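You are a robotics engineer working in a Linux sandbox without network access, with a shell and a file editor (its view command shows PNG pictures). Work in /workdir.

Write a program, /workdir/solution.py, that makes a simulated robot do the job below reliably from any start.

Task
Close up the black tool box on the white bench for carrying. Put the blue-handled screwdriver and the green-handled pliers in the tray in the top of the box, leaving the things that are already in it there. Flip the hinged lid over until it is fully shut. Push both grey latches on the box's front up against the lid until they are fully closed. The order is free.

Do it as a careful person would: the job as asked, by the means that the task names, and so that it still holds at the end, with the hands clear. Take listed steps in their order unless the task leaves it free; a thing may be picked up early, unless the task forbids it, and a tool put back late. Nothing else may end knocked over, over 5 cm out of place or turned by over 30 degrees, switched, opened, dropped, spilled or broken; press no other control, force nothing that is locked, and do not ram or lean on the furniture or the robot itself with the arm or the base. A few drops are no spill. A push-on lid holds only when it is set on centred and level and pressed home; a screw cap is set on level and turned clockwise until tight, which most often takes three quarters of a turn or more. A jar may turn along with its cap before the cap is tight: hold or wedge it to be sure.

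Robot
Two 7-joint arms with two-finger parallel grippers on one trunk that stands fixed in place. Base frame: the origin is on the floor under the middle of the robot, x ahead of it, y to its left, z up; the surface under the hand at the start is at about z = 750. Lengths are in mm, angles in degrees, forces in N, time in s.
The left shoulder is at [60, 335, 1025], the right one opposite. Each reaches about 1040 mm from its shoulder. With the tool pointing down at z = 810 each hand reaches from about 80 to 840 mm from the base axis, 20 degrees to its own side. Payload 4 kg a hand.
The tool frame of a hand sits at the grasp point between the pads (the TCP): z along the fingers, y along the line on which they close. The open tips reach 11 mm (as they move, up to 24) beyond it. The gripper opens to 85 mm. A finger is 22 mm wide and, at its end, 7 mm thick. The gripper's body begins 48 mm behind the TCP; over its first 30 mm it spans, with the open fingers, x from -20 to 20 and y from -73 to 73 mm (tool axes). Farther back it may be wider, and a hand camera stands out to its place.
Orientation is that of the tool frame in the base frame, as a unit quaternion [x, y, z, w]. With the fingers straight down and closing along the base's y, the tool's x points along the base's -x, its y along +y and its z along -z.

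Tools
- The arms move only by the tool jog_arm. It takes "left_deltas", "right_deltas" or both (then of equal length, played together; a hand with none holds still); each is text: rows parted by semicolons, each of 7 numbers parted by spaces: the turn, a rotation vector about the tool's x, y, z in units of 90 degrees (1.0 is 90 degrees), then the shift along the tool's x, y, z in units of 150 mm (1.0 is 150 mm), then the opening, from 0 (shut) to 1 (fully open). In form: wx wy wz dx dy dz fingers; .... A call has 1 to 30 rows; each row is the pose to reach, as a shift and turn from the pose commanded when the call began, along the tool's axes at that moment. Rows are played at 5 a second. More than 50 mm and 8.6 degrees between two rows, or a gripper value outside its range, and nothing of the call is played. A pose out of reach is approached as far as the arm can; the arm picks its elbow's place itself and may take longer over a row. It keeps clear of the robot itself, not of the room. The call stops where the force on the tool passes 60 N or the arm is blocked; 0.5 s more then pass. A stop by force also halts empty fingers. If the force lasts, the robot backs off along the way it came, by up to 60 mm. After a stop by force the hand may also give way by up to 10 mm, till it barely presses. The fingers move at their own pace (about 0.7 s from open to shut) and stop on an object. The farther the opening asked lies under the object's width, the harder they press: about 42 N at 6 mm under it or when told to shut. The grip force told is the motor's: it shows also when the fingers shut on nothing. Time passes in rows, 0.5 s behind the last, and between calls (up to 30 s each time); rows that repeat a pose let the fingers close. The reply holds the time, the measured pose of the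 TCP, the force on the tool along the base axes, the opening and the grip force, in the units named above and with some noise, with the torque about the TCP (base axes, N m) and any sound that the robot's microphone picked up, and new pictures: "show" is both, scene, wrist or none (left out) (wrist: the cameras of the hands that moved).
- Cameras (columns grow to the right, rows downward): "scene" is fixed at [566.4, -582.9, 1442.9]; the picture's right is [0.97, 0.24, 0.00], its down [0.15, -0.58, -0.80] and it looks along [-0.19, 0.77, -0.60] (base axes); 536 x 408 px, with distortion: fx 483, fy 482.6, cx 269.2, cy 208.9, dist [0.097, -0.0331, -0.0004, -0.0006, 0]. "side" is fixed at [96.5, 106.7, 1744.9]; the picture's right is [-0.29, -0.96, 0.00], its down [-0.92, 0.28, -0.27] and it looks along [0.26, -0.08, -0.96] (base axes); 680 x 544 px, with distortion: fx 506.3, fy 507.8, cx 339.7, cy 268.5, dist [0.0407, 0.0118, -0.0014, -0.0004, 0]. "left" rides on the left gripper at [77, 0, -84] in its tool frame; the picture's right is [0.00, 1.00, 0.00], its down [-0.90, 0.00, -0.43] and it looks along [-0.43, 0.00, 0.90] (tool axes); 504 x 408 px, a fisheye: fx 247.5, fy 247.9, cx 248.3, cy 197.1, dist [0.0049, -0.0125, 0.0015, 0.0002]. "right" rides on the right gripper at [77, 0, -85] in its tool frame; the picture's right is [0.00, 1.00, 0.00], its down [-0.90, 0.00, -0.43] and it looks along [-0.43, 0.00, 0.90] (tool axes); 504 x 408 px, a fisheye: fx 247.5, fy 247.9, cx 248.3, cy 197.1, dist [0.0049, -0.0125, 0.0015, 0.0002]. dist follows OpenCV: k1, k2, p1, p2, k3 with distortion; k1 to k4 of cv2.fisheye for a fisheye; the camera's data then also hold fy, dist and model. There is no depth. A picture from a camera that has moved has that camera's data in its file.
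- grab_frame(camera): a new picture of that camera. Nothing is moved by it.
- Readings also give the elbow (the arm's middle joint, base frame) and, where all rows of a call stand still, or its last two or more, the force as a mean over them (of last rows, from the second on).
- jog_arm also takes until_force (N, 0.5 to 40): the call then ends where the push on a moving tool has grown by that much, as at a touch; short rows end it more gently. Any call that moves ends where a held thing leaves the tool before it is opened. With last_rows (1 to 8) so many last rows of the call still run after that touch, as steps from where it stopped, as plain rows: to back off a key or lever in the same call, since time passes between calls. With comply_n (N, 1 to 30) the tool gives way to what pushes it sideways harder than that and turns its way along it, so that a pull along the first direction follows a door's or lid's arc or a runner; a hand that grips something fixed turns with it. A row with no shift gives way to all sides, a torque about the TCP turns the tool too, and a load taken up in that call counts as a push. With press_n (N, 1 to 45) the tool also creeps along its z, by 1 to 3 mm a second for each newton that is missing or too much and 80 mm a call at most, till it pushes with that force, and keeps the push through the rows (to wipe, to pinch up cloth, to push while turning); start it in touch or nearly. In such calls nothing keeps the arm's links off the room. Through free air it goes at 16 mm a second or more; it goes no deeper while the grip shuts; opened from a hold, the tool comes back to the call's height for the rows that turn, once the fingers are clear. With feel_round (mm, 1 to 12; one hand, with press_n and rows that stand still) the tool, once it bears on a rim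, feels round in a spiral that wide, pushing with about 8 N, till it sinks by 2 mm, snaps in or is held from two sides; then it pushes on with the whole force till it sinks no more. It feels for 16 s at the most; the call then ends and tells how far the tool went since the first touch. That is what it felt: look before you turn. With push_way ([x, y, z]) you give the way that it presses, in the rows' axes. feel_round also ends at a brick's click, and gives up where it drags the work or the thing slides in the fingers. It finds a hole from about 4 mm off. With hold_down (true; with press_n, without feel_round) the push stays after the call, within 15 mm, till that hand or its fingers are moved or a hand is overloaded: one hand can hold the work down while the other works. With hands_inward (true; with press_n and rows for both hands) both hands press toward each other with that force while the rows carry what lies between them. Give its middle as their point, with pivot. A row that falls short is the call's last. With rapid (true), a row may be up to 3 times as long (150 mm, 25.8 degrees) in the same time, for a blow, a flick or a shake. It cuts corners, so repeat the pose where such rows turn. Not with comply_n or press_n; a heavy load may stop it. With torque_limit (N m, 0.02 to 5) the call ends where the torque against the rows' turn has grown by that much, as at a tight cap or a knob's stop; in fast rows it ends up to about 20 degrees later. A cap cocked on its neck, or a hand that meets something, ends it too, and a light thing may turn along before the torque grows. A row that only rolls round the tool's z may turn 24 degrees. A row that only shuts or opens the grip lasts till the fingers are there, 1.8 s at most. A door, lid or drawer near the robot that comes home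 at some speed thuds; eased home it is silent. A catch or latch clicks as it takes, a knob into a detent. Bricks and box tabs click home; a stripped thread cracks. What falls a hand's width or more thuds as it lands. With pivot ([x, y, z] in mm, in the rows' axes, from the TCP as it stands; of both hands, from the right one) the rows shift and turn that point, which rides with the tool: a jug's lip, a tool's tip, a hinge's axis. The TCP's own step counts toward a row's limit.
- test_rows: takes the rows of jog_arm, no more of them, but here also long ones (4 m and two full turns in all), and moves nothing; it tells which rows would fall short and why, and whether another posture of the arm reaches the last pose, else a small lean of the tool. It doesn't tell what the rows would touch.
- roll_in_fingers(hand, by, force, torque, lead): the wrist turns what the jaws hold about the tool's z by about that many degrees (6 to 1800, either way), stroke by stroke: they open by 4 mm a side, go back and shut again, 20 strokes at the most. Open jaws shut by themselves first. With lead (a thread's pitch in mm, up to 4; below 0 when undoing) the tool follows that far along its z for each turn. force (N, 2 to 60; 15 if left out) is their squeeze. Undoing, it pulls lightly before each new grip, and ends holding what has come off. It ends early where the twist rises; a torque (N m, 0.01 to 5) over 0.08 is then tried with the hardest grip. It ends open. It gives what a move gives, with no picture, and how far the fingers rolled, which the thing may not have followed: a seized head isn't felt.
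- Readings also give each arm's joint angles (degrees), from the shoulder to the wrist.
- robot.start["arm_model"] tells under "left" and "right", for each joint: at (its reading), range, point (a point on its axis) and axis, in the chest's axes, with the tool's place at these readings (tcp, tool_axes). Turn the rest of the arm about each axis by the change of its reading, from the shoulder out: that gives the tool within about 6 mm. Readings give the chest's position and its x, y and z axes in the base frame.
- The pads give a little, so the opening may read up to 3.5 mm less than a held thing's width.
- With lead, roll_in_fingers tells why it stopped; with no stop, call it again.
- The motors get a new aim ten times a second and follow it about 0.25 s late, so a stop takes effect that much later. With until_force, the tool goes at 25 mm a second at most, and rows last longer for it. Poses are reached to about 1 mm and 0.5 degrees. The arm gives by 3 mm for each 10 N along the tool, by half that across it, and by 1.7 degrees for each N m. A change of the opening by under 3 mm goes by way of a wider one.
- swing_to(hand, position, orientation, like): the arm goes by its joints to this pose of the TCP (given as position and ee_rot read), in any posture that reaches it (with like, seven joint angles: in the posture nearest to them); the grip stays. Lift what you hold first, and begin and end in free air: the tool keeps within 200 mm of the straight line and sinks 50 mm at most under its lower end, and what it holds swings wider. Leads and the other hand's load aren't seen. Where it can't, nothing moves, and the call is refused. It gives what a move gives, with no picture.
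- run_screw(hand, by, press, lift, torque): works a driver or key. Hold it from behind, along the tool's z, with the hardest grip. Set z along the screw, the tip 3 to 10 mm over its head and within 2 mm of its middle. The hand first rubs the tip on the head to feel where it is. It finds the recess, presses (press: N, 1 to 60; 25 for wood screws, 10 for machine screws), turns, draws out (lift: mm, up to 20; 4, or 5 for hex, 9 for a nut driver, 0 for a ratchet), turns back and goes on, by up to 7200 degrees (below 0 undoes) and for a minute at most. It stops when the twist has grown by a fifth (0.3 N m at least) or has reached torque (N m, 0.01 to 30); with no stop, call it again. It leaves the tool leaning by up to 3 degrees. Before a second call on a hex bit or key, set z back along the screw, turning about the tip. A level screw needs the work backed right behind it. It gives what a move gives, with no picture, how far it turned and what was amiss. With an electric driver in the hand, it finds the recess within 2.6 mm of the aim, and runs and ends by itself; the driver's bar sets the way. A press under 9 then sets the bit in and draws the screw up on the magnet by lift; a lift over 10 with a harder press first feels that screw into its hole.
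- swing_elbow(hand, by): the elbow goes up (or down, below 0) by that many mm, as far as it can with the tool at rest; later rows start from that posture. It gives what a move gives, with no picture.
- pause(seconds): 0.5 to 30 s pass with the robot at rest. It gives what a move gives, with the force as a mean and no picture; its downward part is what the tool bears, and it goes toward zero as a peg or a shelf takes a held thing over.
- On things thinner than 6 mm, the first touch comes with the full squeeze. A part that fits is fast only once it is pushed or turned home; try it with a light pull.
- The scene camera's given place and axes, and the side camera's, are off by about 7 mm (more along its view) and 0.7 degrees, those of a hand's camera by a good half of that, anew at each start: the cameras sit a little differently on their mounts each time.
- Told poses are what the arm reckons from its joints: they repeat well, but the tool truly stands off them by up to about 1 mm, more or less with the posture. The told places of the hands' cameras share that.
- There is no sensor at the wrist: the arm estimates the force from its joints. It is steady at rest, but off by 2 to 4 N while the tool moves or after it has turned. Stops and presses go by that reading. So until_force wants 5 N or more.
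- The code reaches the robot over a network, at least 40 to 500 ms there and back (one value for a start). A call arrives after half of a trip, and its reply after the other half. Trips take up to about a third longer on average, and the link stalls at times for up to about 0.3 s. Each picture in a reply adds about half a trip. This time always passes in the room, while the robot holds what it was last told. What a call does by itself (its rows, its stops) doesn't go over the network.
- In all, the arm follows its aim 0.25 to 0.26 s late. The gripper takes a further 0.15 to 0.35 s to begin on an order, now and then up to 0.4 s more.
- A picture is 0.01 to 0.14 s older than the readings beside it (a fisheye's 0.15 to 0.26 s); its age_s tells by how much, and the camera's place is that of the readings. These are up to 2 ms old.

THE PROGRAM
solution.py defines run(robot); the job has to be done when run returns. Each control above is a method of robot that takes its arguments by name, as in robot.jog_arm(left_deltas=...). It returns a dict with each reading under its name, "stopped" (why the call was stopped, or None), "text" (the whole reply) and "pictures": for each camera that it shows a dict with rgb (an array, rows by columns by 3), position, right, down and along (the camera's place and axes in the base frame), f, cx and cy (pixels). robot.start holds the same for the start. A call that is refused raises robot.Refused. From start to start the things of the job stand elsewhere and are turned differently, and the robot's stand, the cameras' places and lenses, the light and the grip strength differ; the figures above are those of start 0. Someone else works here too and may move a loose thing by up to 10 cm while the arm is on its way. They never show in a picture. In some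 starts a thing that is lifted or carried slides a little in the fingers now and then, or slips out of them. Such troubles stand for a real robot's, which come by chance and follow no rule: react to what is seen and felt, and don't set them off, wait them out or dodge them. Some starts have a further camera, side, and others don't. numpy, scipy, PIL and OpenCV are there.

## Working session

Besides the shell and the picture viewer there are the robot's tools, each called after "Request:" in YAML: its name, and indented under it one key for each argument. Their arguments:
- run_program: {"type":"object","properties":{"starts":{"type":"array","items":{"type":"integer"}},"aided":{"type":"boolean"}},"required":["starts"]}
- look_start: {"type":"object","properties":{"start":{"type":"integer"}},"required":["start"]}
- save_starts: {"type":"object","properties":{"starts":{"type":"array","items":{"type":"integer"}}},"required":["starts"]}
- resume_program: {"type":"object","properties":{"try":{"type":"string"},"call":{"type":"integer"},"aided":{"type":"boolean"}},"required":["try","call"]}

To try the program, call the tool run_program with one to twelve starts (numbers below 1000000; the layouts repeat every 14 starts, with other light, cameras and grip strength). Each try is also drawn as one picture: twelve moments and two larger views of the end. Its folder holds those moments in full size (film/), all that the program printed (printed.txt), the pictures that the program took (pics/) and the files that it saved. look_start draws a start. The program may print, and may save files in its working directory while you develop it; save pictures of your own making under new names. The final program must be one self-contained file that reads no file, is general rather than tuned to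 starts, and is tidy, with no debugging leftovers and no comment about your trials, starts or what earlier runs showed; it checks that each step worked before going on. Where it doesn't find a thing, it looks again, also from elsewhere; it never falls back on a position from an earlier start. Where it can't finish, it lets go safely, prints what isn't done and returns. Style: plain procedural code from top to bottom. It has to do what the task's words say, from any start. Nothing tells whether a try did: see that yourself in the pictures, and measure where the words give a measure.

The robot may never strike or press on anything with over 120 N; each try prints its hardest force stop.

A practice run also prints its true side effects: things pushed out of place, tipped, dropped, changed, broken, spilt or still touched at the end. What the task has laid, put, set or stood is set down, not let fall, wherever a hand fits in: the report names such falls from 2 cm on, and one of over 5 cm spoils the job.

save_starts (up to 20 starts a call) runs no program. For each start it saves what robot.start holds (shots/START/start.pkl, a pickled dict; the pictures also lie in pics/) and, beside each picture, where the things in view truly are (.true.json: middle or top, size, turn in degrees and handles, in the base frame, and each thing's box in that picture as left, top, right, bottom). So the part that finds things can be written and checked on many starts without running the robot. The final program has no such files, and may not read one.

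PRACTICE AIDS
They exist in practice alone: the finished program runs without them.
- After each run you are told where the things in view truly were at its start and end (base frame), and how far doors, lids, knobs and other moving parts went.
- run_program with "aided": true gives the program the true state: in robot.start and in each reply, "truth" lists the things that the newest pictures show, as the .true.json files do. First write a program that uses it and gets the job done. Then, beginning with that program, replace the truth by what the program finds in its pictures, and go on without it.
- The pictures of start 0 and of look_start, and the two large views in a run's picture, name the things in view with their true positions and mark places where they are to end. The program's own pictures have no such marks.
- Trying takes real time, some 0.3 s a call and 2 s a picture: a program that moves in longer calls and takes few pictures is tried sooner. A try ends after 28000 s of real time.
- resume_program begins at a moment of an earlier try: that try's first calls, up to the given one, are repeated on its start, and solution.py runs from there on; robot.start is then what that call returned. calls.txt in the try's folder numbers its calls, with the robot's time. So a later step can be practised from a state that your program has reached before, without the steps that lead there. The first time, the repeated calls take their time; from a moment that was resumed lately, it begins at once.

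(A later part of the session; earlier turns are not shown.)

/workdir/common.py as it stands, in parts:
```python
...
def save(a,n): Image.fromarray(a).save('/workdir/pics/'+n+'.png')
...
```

View /workdir/runs/020_start216/film.png

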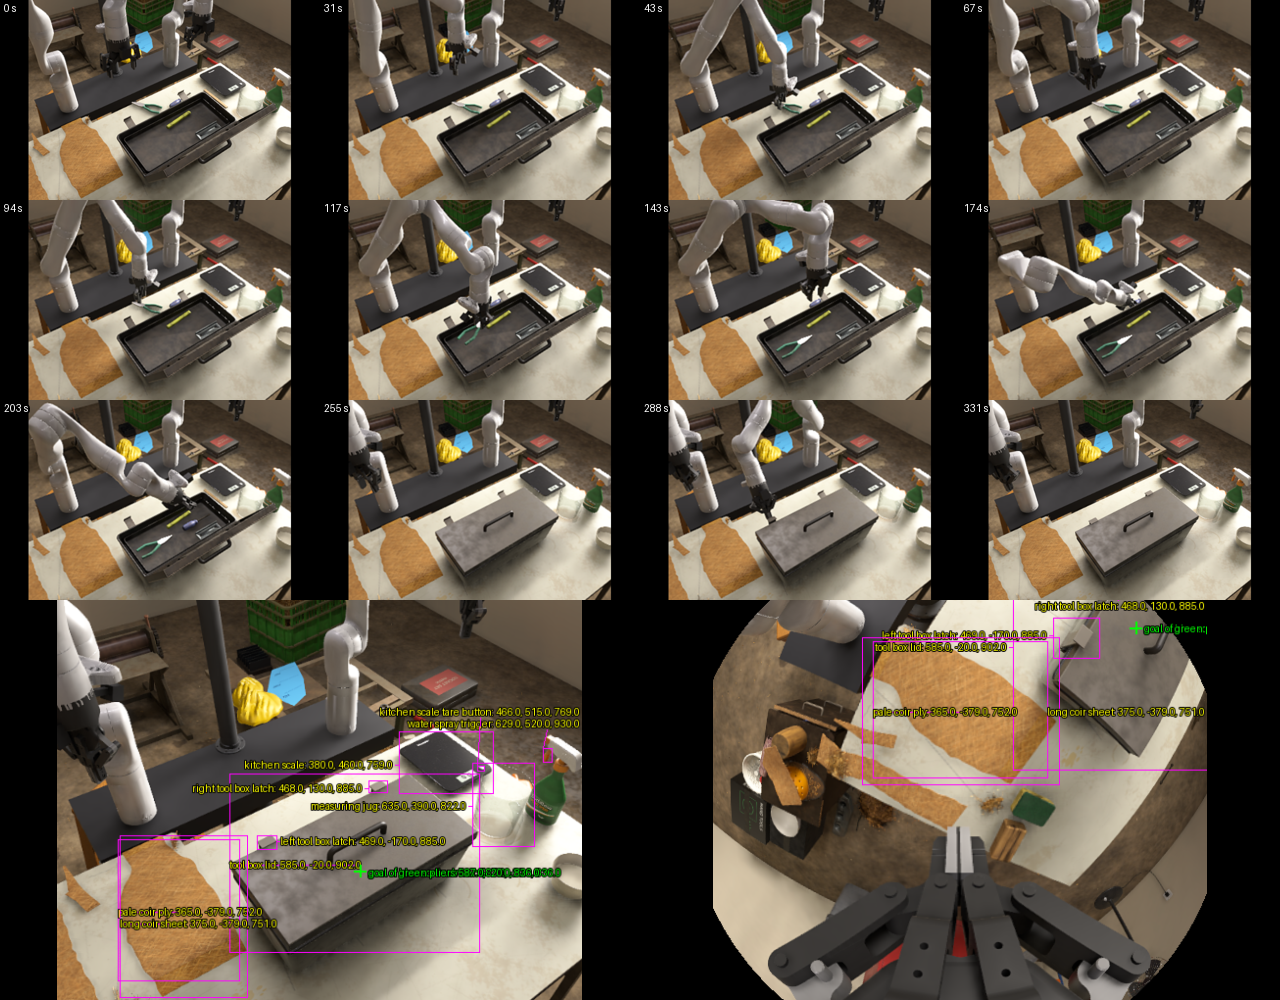

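```bash
cd /workdir && for s in 212 213 214 215 216 217 218 219 220 221 222 223; do echo -n "$s "; awk '{printf "%s", ($4=="swing_to"?"S":$4=="jog_arm"?"j":$4=="pause"?"":"G")}' runs/020_start$s/calls.txt; echo; done; for s in 212 216 217; do ls runs/020_start$s/pics/*.png | xargs -n1 basename | tr '\n' ' '; echo; done; sed -n 47,62p runs/020_start212/calls.txt | tr '\n' ';'; echo; sed -n 17,27p runs/020_start216/calls.txt | tr '\n' ';'; cat runs/020_start212/printed.txt
```

```text
212 SSGSGSGSSjGjGjjjjjjjjjjjSSGSGSGSjGjGjjjjjjSGSGSGSjGjGjjjjjjjjjjSGSSjjjjjjjSSjjjjjSGSSjjjjjSSGSjjjjjSGS
213 SSGSGSGSSjGjGjjjjjjjjjjSSGSGSGSjGjGjjjjjjjjjjSGSSjjjjjjjSSjjjjjSGSSjjjjjSSGSjjjjjSGS
214 SSGSGSGSjGjGjjjjjjjjjjSGSGSGSSjGjGjjjjjjjjjjSSGSGSGSjGjGjjjjjjjjjjSGSSjjjjjjjSSjjjjjSGSSjjjjjSSGSjjjjjSGS
215 SSGSGSGSjGjGjjjjjjjjjjSGSGSGSjGjGjjjjjjjjjjSGSSjjjjjjjSSjjjjjSGSSjjjjjSSGSjjjjjSGS
216 SSGSGSGSjGjGjjjjjjSGSGSGSjGjGjjjjjjjjjjjSGSGSGSjGjGjjjjjjjjjjSGSSjjjjjjjSSjjjjjSGSSjjjjjSSGSjjjjjSGS
217 SSGSGSGSjGjGjjSSjGjGjjjjjjjjjjjSSGSGSGSjGjGjjjjjjjjjjSGSSjjjjjjjSSjjjjjSGSSjjjjjSSGSjjjjjSGS
218 SSGSGSGSSjGjGjjjjjjjjjjSSGSGSGSSjGjGjjjjjjjjjjjSSGSSjjjjjjjSSjjjjjSGSSjjjjjSSGSjjjjjSGS
219 SSGSGSGSjGjGjjjjjjjjjjSGSGSGSjGjGjjjjjjjjjjSGSSjjjjjjjSjjjjjSGSSjjjjjSSGSjjjjjSGS
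220 SSGSGSGSSjGjGjjjjjjjjjjSSGSGSGSSjGjGjjjjjjjjjjSSGSSjjjjjjjSSjjjjjSGSSjjjjjSSGSjjjjjSGS
221 SSGSGSGSSjGjGjjjjjjjjjjSSGSGSGSSjGjGjjjjjjjjjjSSGSSjjjjjjjSSjjjjjSGSSjjjjjSSGSjjjjjSGS
222 SSGSGSGSSjGjGjjjjjjjjjjSSGSGSGSSjGjGjjjjjjjjjjSSGSSjjjjjjjSSjjjjjSGSSjjjjjSSGSjjjjjSGS
223 SSGSGSGSSjGjGjjjjjjjjjjjSSGSGSGSSjGjGjjjjjjjjjjSSGSSjjjjjjjSSjjjjjSGSSjjjjjSSGSjjjjjSGS
000_left.png 000_right.png 000_scene.png 000_side.png 005_right.png 009_right.png 012_right.png 019_left.png 023_left.png 044_right.png 048_right.png 052_right.png 057_right.png 061_right.png 073_right.png 076_right.png 080_right.png 085_right.png 088_right.png 104_right.png 126_right.png 139_right.png 149_right.png 
000_left.png 000_right.png 000_scene.png 000_side.png 005_right.png 009_right.png 012_right.png 017_right.png 021_right.png 033_right.png 037_right.png 040_right.png 045_right.png 049_right.png 068_right.png 071_right.png 075_right.png 080_right.png 083_right.png 099_right.png 122_right.png 135_right.png 145_right.png 
000_left.png 000_right.png 000_scene.png 000_side.png 005_right.png 009_right.png 013_right.png 018_right.png 022_right.png 032_left.png 036_left.png 056_right.png 060_right.png 063_right.png 068_right.png 071_right.png 088_right.png 111_right.png 124_right.png 134_right.png 
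47 134.4 s jog_arm;48 136.3 s jog_arm;49 137.8 s jog_arm;50 141.0 s jog_arm;51 142.7 s jog_arm;52 145.8 s jog_arm;53 161.1 s swing_to;54 162.3 s pause;55 162.5 s grab_frame;56 165.8 s swing_to;57 167.0 s pause;58 167.2 s grab_frame;59 170.1 s swing_to;60 171.3 s pause;61 171.5 s grab_frame;62 193.4 s swing_to;
17 38.5 s grab_frame;18 42.6 s jog_arm;19 44.3 s jog_arm;20 45.8 s jog_arm;21 47.6 s jog_arm;22 50.7 s jog_arm;23 52.5 s jog_arm;24 61.7 s swing_to;25 62.9 s pause;26 63.1 s grab_frame;27 66.2 s swing_to;Done: both tools are in the tray, the lid is shut and both latches are closed.
```

```bash
cd /workdir && python3 -c "
from PIL import Image, ImageDraw
L=[(212,'048'),(212,'061'),(212,'076'),(216,'009'),(216,'021'),(216,'037'),(217,'009'),(217,'018'),(217,'022')]
W=Image.new('RGB',(400*3,324*3))
for i,(s,n) in enumerate(L):
    m=Image.open(f'runs/020_start{s}/pics/{n}_right.png').convert('RGB').resize((400,324)); ImageDraw.Draw(m).text((4,4),f'{s} {n}',fill=(255,0,0)); W.paste(m,(400*(i%3),324*(i//3)))
W.save('/tmp/m2.png')"
```

```text
(no output)
```

View /tmp/m2.png

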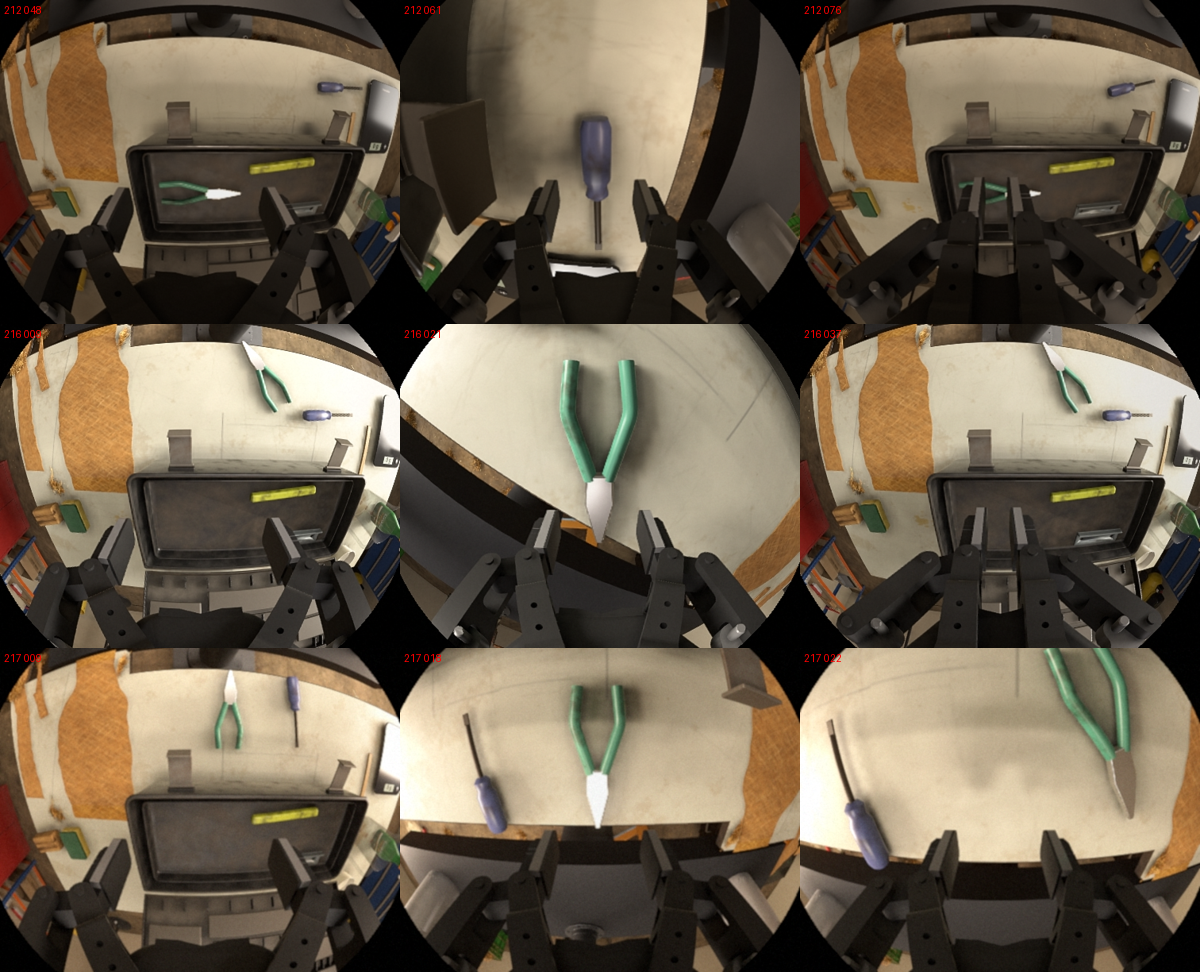

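Request:
run_program:
  starts: [224,225,5003,70008,123456,999001]

```text
start 224: the program ran to its end; ended at 293 s after 100 calls; force stops 0; side effects: none; picture: runs/021_start224/film.png
truly, at the start (base frame, mm): blue screwdriver middle [298.0, 201.0, 762.0], turned 19.0 degrees; tool box tray top [540.0, 85.0, 836.0], turned 90.0 degrees; green pliers middle [359.0, -59.0, 756.0], turned 95.0 degrees; tool box lid middle [728.0, 85.0, 975.0], turned to 119.0 degrees (shut 0.0, open 119.0); left tool box latch middle [388.0, -65.0, 860.0], turned to 75.4 degrees (shut 0.0, open 165.0); right tool box latch middle [388.0, 235.0, 860.0], turned to 75.4 degrees (shut 0.0, open 165.0); marking crayon middle [482.0, 134.0, 843.0], turned 96.0 degrees; tool tray middle [540.0, 85.0, 847.0], turned 90.0 degrees; tiny coir wisp middle [216.0, -248.0, 754.0]; open tool box middle [538.0, 85.0, 815.0], turned 90.0 degrees
truly, at the end (base frame, mm): blue screwdriver middle [540.0, 196.0, 848.0], turned 90.0 degrees; tool box tray top [540.0, 85.0, 836.0], turned 90.0 degrees; green pliers middle [538.0, -24.0, 842.0], turned 90.0 degrees; tool box lid middle [538.0, 85.0, 902.0], turned to -0.0 degrees (shut 0.0, open 119.0); left tool box latch middle [422.0, -65.0, 885.0], turned to 0.0 degrees (shut 0.0, open 165.0); right tool box latch middle [422.0, 235.0, 885.0], turned to -0.0 degrees (shut 0.0, open 165.0); kitchen scale middle [380.0, 510.0, 759.0], turned 90.0 degrees; wooden stirring stick middle [460.0, 385.0, 753.0], turned 2.0 degrees; measuring jug middle [635.0, 440.0, 822.0], turned -30.0 degrees; pale coir ply middle [365.0, -329.0, 752.0], its own corners [[196.0, -265.0, 752.0], [199.0, -364.0, 752.0], [532.0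, -426.0, 752.0], [537.0, -243.0, 752.0]], 100% lying open; long coir sheet middle [375.0, -329.0, 751.0], its own corners [[176.0, -264.0, 751.0], [178.0, -364.0, 751.0], [572.0, -426.0, 751.0], [579.0, -246.0, 751.0]], 100% lying open
truly, parts that move: tool box lid turns from 0 (shut) to 119 (open) degrees: 119 at the start, -0 to 119 on the way, -0 at the end; left tool box latch turns from 0 (shut) to 165 (open) degrees: 75.4 at the start, 0 to 76 on the way, 0 at the end; right tool box latch turns from 0 (shut) to 165 (open) degrees: 75.4 at the start, -0 to 76.1 on the way, -0 at the end; water spray trigger turns from 0 (shut) to 20 (open) degrees: -0 at the start, -0 to -0 on the way, -0 at the end; kitchen scale tare button slides from 0 (shut) to 2 (open) mm: -0 at the start, -0 to -0 on the way, -0 at the end
Done: both tools are in the tray, the lid is shut and both latches are closed.

start 225: the program ran to its end; ended at 286 s after 98 calls; force stops 0; side effects: none; picture: runs/021_start225/film.png
truly, at the start (base frame, mm): blue screwdriver middle [333.0, 248.0, 762.0], turned -151.0 degrees; tool box tray top [575.0, -20.0, 836.0], turned 90.0 degrees; green pliers middle [339.0, -139.0, 756.0], turned 10.0 degrees; tool box lid middle [763.0, -20.0, 975.0], turned to 119.0 degrees (shut 0.0, open 119.0); left tool box latch middle [423.0, -170.0, 860.0], turned to 75.4 degrees (shut 0.0, open 165.0); right tool box latch middle [423.0, 130.0, 860.0], turned to 75.4 degrees (shut 0.0, open 165.0); marking crayon middle [517.0, 29.0, 843.0], turned 96.0 degrees; tool tray middle [575.0, -20.0, 847.0], turned 90.0 degrees; open tool box middle [573.0, -20.0, 815.0], turned 90.0 degrees
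truly, at the end (base frame, mm): blue screwdriver middle [574.0, -139.0, 848.0], turned -89.0 degrees; tool box tray top [575.0, -20.0, 836.0], turned 90.0 degrees; green pliers middle [567.0, 78.0, 842.0], turned -90.0 degrees; tool box lid middle [573.0, -20.0, 902.0], turned to -0.0 degrees (shut 0.0, open 119.0); left tool box latch middle [457.0, -170.0, 885.0], turned to 0.0 degrees (shut 0.0, open 165.0); right tool box latch middle [456.0, 130.0, 885.0], turned to 0.1 degrees (shut 0.0, open 165.0); kitchen scale middle [380.0, 460.0, 759.0], turned 90.0 degrees; pale coir ply middle [365.0, -379.0, 752.0], its own corners [[196.0, -315.0, 752.0], [199.0, -414.0, 752.0], [532.0, -476.0, 752.0], [537.0, -293.0, 752.0]], 100% lying open; long coir sheet middle [375.0, -379.0, 751.0], its own corners [[176.0, -314.0, 751.0], [178.0, -414.0, 751.0], [572.0, -476.0, 751.0], [579.0, -296.0, 751.0]], 100% lying open; measuring jug middle [635.0, 390.0, 822.0], turned -30.0 degrees; wooden stirring stick middle [460.0, 335.0, 753.0], turned 2.0 degrees
truly, parts that move: tool box lid turns from 0 (shut) to 119 (open) degrees: 119 at the start, -0 to 119 on the way, -0 at the end; left tool box latch turns from 0 (shut) to 165 (open) degrees: 75.4 at the start, 0 to 75.9 on the way, 0 at the end; right tool box latch turns from 0 (shut) to 165 (open) degrees: 75.4 at the start, 0.1 to 76 on the way, 0.1 at the end; water spray trigger turns from 0 (shut) to 20 (open) degrees: -0 at the start, -0 to -0 on the way, -0 at the end; kitchen scale tare button slides from 0 (shut) to 2 (open) mm: -0 at the start, -0 to -0 on the way, -0 at the end
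Done: both tools are in the tray, the lid is shut and both latches are closed.

start 5003: the program ran to its end; ended at 291 s after 98 calls; force stops 0; side effects: none; picture: runs/021_start5003/film.png
truly, at the start (base frame, mm): blue screwdriver middle [345.0, 139.0, 762.0], turned -128.0 degrees; tool box tray top [581.0, -20.0, 836.0], turned 90.0 degrees; green pliers middle [363.0, -127.0, 756.0], turned 122.0 degrees; tool box lid middle [769.0, -20.0, 975.0], turned to 119.0 degrees (shut 0.0, open 119.0); left tool box latch middle [429.0, -170.0, 860.0], turned to 75.4 degrees (shut 0.0, open 165.0); right tool box latch middle [429.0, 130.0, 860.0], turned to 75.4 degrees (shut 0.0, open 165.0); marking crayon middle [523.0, 29.0, 843.0], turned 96.0 degrees; tool tray middle [581.0, -20.0, 847.0], turned 90.0 degrees; open tool box middle [579.0, -20.0, 815.0], turned 90.0 degrees; long coir sheet middle [375.0, -379.0, 751.0], its own corners [[176.0, -314.0, 751.0], [178.0, -414.0, 751.0], [572.0, -476.0, 751.0], [579.0, -296.0, 751.0]], 100% lying open; pale coir ply middle [365.0, -379.0, 752.0], its own corners [[196.0, -315.0, 752.0], [199.0, -414.0, 752.0], [532.0, -476.0, 752.0], [537.0, -293.0, 752.0]], 100% lying open; steel bracket middle [647.0, 100.0, 844.0], turned 90.0 degrees; tiny coir wisp middle [216.0, -298.0, 754.0]
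truly, at the end (base frame, mm): blue screwdriver middle [576.0, 94.0, 848.0], turned 90.0 degrees; tool box tray top [581.0, -21.0, 836.0], turned 90.0 degrees; green pliers middle [578.0, -133.0, 842.0], turned 90.0 degrees; tool box lid middle [578.0, -21.0, 902.0], turned to -0.0 degrees (shut 0.0, open 119.0); left tool box latch middle [463.0, -171.0, 885.0], turned to 0.0 degrees (shut 0.0, open 165.0); right tool box latch middle [462.0, 129.0, 885.0], turned to 0.1 degrees (shut 0.0, open 165.0); water spray trigger middle [629.0, 520.0, 930.0], turned to -0.0 degrees (shut 0.0, open 20.0); kitchen scale middle [380.0, 460.0, 759.0], turned 90.0 degrees; kitchen scale tare button middle [466.0, 515.0, 769.0], slid to -0.0 (shut 0.0, open 2.0); pale coir ply middle [365.0, -379.0, 752.0], its own corners [[196.0, -315.0, 752.0], [199.0, -414.0, 752.0], [532.0, -476.0, 752.0], [537.0, -293.0, 752.0]], 100% lying open; long coir sheet middle [375.0, -379.0, 751.0], its own corners [[176.0, -314.0, 751.0], [178.0, -414.0, 751.0], [572.0, -476.0, 751.0], [579.0, -296.0, 751.0]], 100% lying open; measuring jug middle [635.0, 390.0, 822.0], turned -30.0 degrees; wooden stirring stick middle [460.0, 335.0, 753.0], turned 2.0 degrees
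truly, parts that move: tool box lid turns from 0 (shut) to 119 (open) degrees: 119 at the start, -0 to 119 on the way, -0 at the end; left tool box latch turns from 0 (shut) to 165 (open) degrees: 75.4 at the start, 0 to 76 on the way, 0 at the end; right tool box latch turns from 0 (shut) to 165 (open) degrees: 75.4 at the start, 0.1 to 76.1 on the way, 0.1 at the end; water spray trigger turns from 0 (shut) to 20 (open) degrees: -0 at the start, -0 to -0 on the way, -0 at the end; kitchen scale tare button slides from 0 (shut) to 2 (open) mm: -0 at the start, -0 to -0 on the way, -0 at the end
Done: both tools are in the tray, the lid is shut and both latches are closed.

start 70008: the program ran to its end; ended at 309 s after 101 calls; force stops 0; side effects: none; picture: runs/021_start70008/film.png
truly, at the start (base frame, mm): blue screwdriver middle [372.0, 161.0, 762.0], turned 93.0 degrees; tool box tray top [588.0, -20.0, 836.0], turned 90.0 degrees; green pliers middle [338.0, -123.0, 756.0], turned -98.0 degrees; tool box lid middle [776.0, -20.0, 975.0], turned to 119.0 degrees (shut 0.0, open 119.0); left tool box latch middle [436.0, -170.0, 860.0], turned to 75.4 degrees (shut 0.0, open 165.0); right tool box latch middle [436.0, 130.0, 860.0], turned to 75.4 degrees (shut 0.0, open 165.0); marking crayon middle [530.0, 29.0, 843.0], turned 96.0 degrees; tool tray middle [588.0, -20.0, 847.0], turned 90.0 degrees
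truly, at the end (base frame, mm): blue screwdriver middle [587.0, -135.0, 848.0], turned -90.0 degrees; tool box tray top [588.0, -20.0, 836.0], turned 90.0 degrees; green pliers middle [578.0, 95.0, 842.0], turned -90.0 degrees; tool box lid middle [586.0, -20.0, 902.0], turned to -0.0 degrees (shut 0.0, open 119.0); left tool box latch middle [470.0, -170.0, 885.0], turned to 0.0 degrees (shut 0.0, open 165.0); right tool box latch middle [469.0, 130.0, 885.0], turned to 0.1 degrees (shut 0.0, open 165.0); water spray trigger middle [629.0, 520.0, 930.0], turned to -0.0 degrees (shut 0.0, open 20.0); kitchen scale middle [380.0, 460.0, 759.0], turned 90.0 degrees; kitchen scale tare button middle [466.0, 515.0, 769.0], slid to -0.0 (shut 0.0, open 2.0); pale coir ply middle [365.0, -379.0, 752.0], its own corners [[196.0, -315.0, 752.0], [199.0, -414.0, 752.0], [532.0, -476.0, 752.0], [537.0, -293.0, 752.0]], 100% lying open; long coir sheet middle [375.0, -379.0, 751.0], its own corners [[176.0, -314.0, 751.0], [178.0, -414.0, 751.0], [572.0, -476.0, 751.0], [579.0, -296.0, 751.0]], 100% lying open; measuring jug middle [635.0, 390.0, 822.0], turned -30.0 degrees; wooden stirring stick middle [460.0, 335.0, 753.0], turned 2.0 degrees
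truly, parts that move: tool box lid turns from 0 (shut) to 119 (open) degrees: 119 at the start, -0 to 119 on the way, -0 at the end; left tool box latch turns from 0 (shut) to 165 (open) degrees: 75.4 at the start, 0 to 75.9 on the way, 0 at the end; right tool box latch turns from 0 (shut) to 165 (open) degrees: 75.4 at the start, 0.1 to 76 on the way, 0.1 at the end; water spray trigger turns from 0 (shut) to 20 (open) degrees: -0 at the start, -0 to -0 on the way, -0 at the end; kitchen scale tare button slides from 0 (shut) to 2 (open) mm: -0 at the start, -0 to -0 on the way, -0 at the end
Done: both tools are in the tray, the lid is shut and both latches are closed.

start 123456: the program ran to its end; ended at 393 s after 124 calls; force stops 0; side effects: none; picture: runs/021_start123456/film.png
truly, at the start (base frame, mm): blue screwdriver middle [358.0, 157.0, 762.0], turned 88.0 degrees; tool box tray top [505.0, -20.0, 836.0], turned 90.0 degrees; green pliers middle [279.0, -2.0, 756.0], turned -88.0 degrees; tool box lid middle [693.0, -20.0, 975.0], turned to 119.0 degrees (shut 0.0, open 119.0); left tool box latch middle [353.0, -170.0, 860.0], turned to 75.4 degrees (shut 0.0, open 165.0); right tool box latch middle [353.0, 130.0, 860.0], turned to 75.4 degrees (shut 0.0, open 165.0); tool tray middle [505.0, -20.0, 847.0], turned 90.0 degrees; marking crayon middle [447.0, 29.0, 843.0], turned 96.0 degrees; steel bracket middle [571.0, 100.0, 844.0], turned 90.0 degrees; open tool box middle [503.0, -20.0, 815.0], turned 90.0 degrees; wooden stirring stick middle [460.0, 335.0, 753.0], turned 2.0 degrees; long coir sheet middle [375.0, -379.0, 751.0], its own corners [[176.0, -314.0, 751.0], [178.0, -414.0, 751.0], [572.0, -476.0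, 751.0], [579.0, -296.0, 751.0]], 100% lying open; pale coir ply middle [365.0, -379.0, 752.0], its own corners [[196.0, -315.0, 752.0], [199.0, -414.0, 752.0], [532.0, -476.0, 752.0], [537.0, -293.0, 752.0]], 100% lying open; measuring jug middle [635.0, 390.0, 822.0], turned -30.0 degrees
truly, at the end (base frame, mm): blue screwdriver middle [501.0, 87.0, 848.0], turned 90.0 degrees; tool box tray top [505.0, -20.0, 836.0], turned 90.0 degrees; green pliers middle [513.0, -134.0, 842.0], turned -90.0 degrees; tool box lid middle [503.0, -20.0, 902.0], turned to -0.0 degrees (shut 0.0, open 119.0); left tool box latch middle [387.0, -170.0, 885.0], turned to 0.0 degrees (shut 0.0, open 165.0); right tool box latch middle [386.0, 130.0, 885.0], turned to 0.1 degrees (shut 0.0, open 165.0); water spray trigger middle [629.0, 520.0, 930.0], turned to -0.0 degrees (shut 0.0, open 20.0); kitchen scale middle [380.0, 460.0, 759.0], turned 90.0 degrees; kitchen scale tare button middle [466.0, 515.0, 769.0], slid to -0.0 (shut 0.0, open 2.0); pale coir ply middle [365.0, -379.0, 752.0], its own corners [[196.0, -315.0, 752.0], [199.0, -414.0, 752.0], [532.0, -476.0, 752.0], [537.0, -293.0, 752.0]], 100% lying open; long coir sheet middle [375.0, -379.0, 751.0], its own corners [[176.0, -314.0, 751.0], [178.0, -414.0, 751.0], [572.0, -476.0, 751.0], [579.0, -296.0, 751.0]], 100% lying open; measuring jug middle [635.0, 390.0, 822.0], turned -30.0 degrees; wooden stirring stick middle [460.0, 335.0, 753.0], turned 2.0 degrees
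truly, parts that move: tool box lid turns from 0 (shut) to 119 (open) degrees: 119 at the start, -0 to 119 on the way, -0 at the end; left tool box latch turns from 0 (shut) to 165 (open) degrees: 75.4 at the start, 0 to 75.9 on the way, 0 at the end; right tool box latch turns from 0 (shut) to 165 (open) degrees: 75.4 at the start, 0.1 to 76 on the way, 0.1 at the end; water spray trigger turns from 0 (shut) to 20 (open) degrees: -0 at the start, -0 to -0 on the way, -0 at the end; kitchen scale tare button slides from 0 (shut) to 2 (open) mm: -0 at the start, -0 to -0 on the way, -0 at the end
Done: both tools are in the tray, the lid is shut and both latches are closed.

start 999001: the program ran to its end; ended at 268 s after 98 calls; force stops 0; side effects: none; picture: runs/021_start999001/film.png
truly, at the start (base frame, mm): blue screwdriver middle [391.0, 164.0, 762.0], turned -114.0 degrees; tool box tray top [581.0, -20.0, 836.0], turned 90.0 degrees; green pliers middle [337.0, -140.0, 756.0], turned 23.0 degrees; tool box lid middle [769.0, -20.0, 975.0], turned to 119.0 degrees (shut 0.0, open 119.0); left tool box latch middle [429.0, -170.0, 860.0], turned to 75.4 degrees (shut 0.0, open 165.0); right tool box latch middle [429.0, 130.0, 860.0], turned to 75.4 degrees (shut 0.0, open 165.0); marking crayon middle [523.0, 29.0, 843.0], turned 96.0 degrees; steel bracket middle [647.0, 100.0, 844.0], turned 90.0 degrees; tool tray middle [581.0, -20.0, 847.0], turned 90.0 degrees; open tool box middle [579.0, -20.0, 815.0], turned 90.0 degrees; wooden stirring stick middle [460.0, 335.0, 753.0], turned 2.0 degrees; measuring jug middle [635.0, 390.0, 822.0], turned -30.0 degrees
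truly, at the end (base frame, mm): blue screwdriver middle [528.0, -139.0, 848.0], turned -91.0 degrees; tool box tray top [581.0, -20.0, 836.0], turned 90.0 degrees; green pliers middle [591.0, -27.0, 842.0], turned 90.0 degrees; tool box lid middle [579.0, -20.0, 902.0], turned to -0.0 degrees (shut 0.0, open 119.0); left tool box latch middle [463.0, -170.0, 885.0], turned to -0.0 degrees (shut 0.0, open 165.0); right tool box latch middle [463.0, 130.0, 885.0], turned to -0.0 degrees (shut 0.0, open 165.0); water spray trigger middle [629.0, 520.0, 930.0], turned to -0.0 degrees (shut 0.0, open 20.0); kitchen scale middle [380.0, 460.0, 759.0], turned 90.0 degrees; kitchen scale tare button middle [466.0, 515.0, 769.0], slid to -0.0 (shut 0.0, open 2.0); pale coir ply middle [365.0, -379.0, 752.0], its own corners [[196.0, -315.0, 752.0], [199.0, -414.0, 752.0], [532.0, -476.0, 752.0], [537.0, -293.0, 752.0]], 100% lying open; long coir sheet middle [375.0, -379.0, 751.0], its own corners [[176.0, -314.0, 751.0], [178.0, -414.0, 751.0], [572.0, -476.0, 751.0], [579.0, -296.0, 751.0]], 100% lying open; measuring jug middle [635.0, 390.0, 822.0], turned -30.0 degrees; wooden stirring stick middle [460.0, 335.0, 753.0], turned 2.0 degrees
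truly, parts that move: tool box lid turns from 0 (shut) to 119 (open) degrees: 119 at the start, -0 to 119 on the way, -0 at the end; left tool box latch turns from 0 (shut) to 165 (open) degrees: 75.4 at the start, -0 to 75.9 on the way, -0 at the end; right tool box latch turns from 0 (shut) to 165 (open) degrees: 75.4 at the start, -0 to 76 on the way, -0 at the end; water spray trigger turns from 0 (shut) to 20 (open) degrees: -0 at the start, -0 to -0 on the way, -0 at the end; kitchen scale tare button slides from 0 (shut) to 2 (open) mm: -0 at the start, -0 to -0 on the way, -0 at the end
Done: both tools are in the tray, the lid is shut and both latches are closed.
```

```bash
cd /workdir; cmp solution.py runs/021_start999001/solution.py && echo same; for d in runs/021*; do echo -n "$(basename $d) "; awk '{printf "%s", ($4=="swing_to"?"S":$4=="jog_arm"?"j":$4=="pause"?"":"G")}' $d/calls.txt; echo; done; grep -n '#' solution.py | cut -c1-130
```

```text
same
021_start123456 SSGSGSGSjGjGjjjjjjjjjjSGSGSGSSjGjGjjjjjjjjjjSSGSGSGSjGjGjjjjjjjjjjSGSSjjjjjjjSSjjjjjSGSSjjjjjSSGSjjjjjSGS
021_start224 SSGSGSGSSjGjGjjjjjjjjjjSSGSGSGSSjGjGjjjjjjjjjjSSGSSjjjjjjjSSjjjjjSGSSjjjjjSSGSjjjjjSGS
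021_start225 SSGSGSGSSjGjGjjjjjjjjjjSSGSGSGSjGjGjjjjjjjjjjSGSSjjjjjjjSSjjjjjSGSSjjjjjSSGSjjjjjSGS
021_start5003 SSGSGSGSjGjGjjjjjjjjjjSGSGSGSSjGjGjjjjjjjjjjSSGSSjjjjjjjSSjjjjjSGSSjjjjjSSGSjjjjjSGS
021_start70008 SSGSGSGSSjGjGjjjjjjjjjjSSGSGSGSSjGjGjjjjjjjjjjjSSGSSjjjjjjjSSjjjjjSGSSjjjjjSSGSjjjjjSGS
021_start999001 SSGSGSGSSjGjGjjjjjjjjjjSSGSGSGSjGjGjjjjjjjjjjSGSSjjjjjjjSSjjjjjSGSSjjjjjSSGSjjjjjSGS
63:# Behind the fingers: palm, wrist, the block on one side, and the two cameras on the other.
70:# A tool's frame lies under its middle on what it rests on, x toward its tip.
71:# A grip is its place along the tool, the width there and its cost; from DRAG_COST on it is only fit to drag.
72:# Hooks are places along the tool behind which shut fingers can rake it.
93:# ---------------------------------------------------------------- geometry
142:# ---------------------------------------------------------------- arm postures
210:# ---------------------------------------------------------------- moving
274:# ---------------------------------------------------------------- pictures
355:# ---------------------------------------------------------------- finding the box
430:# ---------------------------------------------------------------- finding the tools
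542:# ---------------------------------------------------------------- planning a carry (box frame)
760:# ---------------------------------------------------------------- stowing the tools
919:# ---------------------------------------------------------------- lid and latches
```

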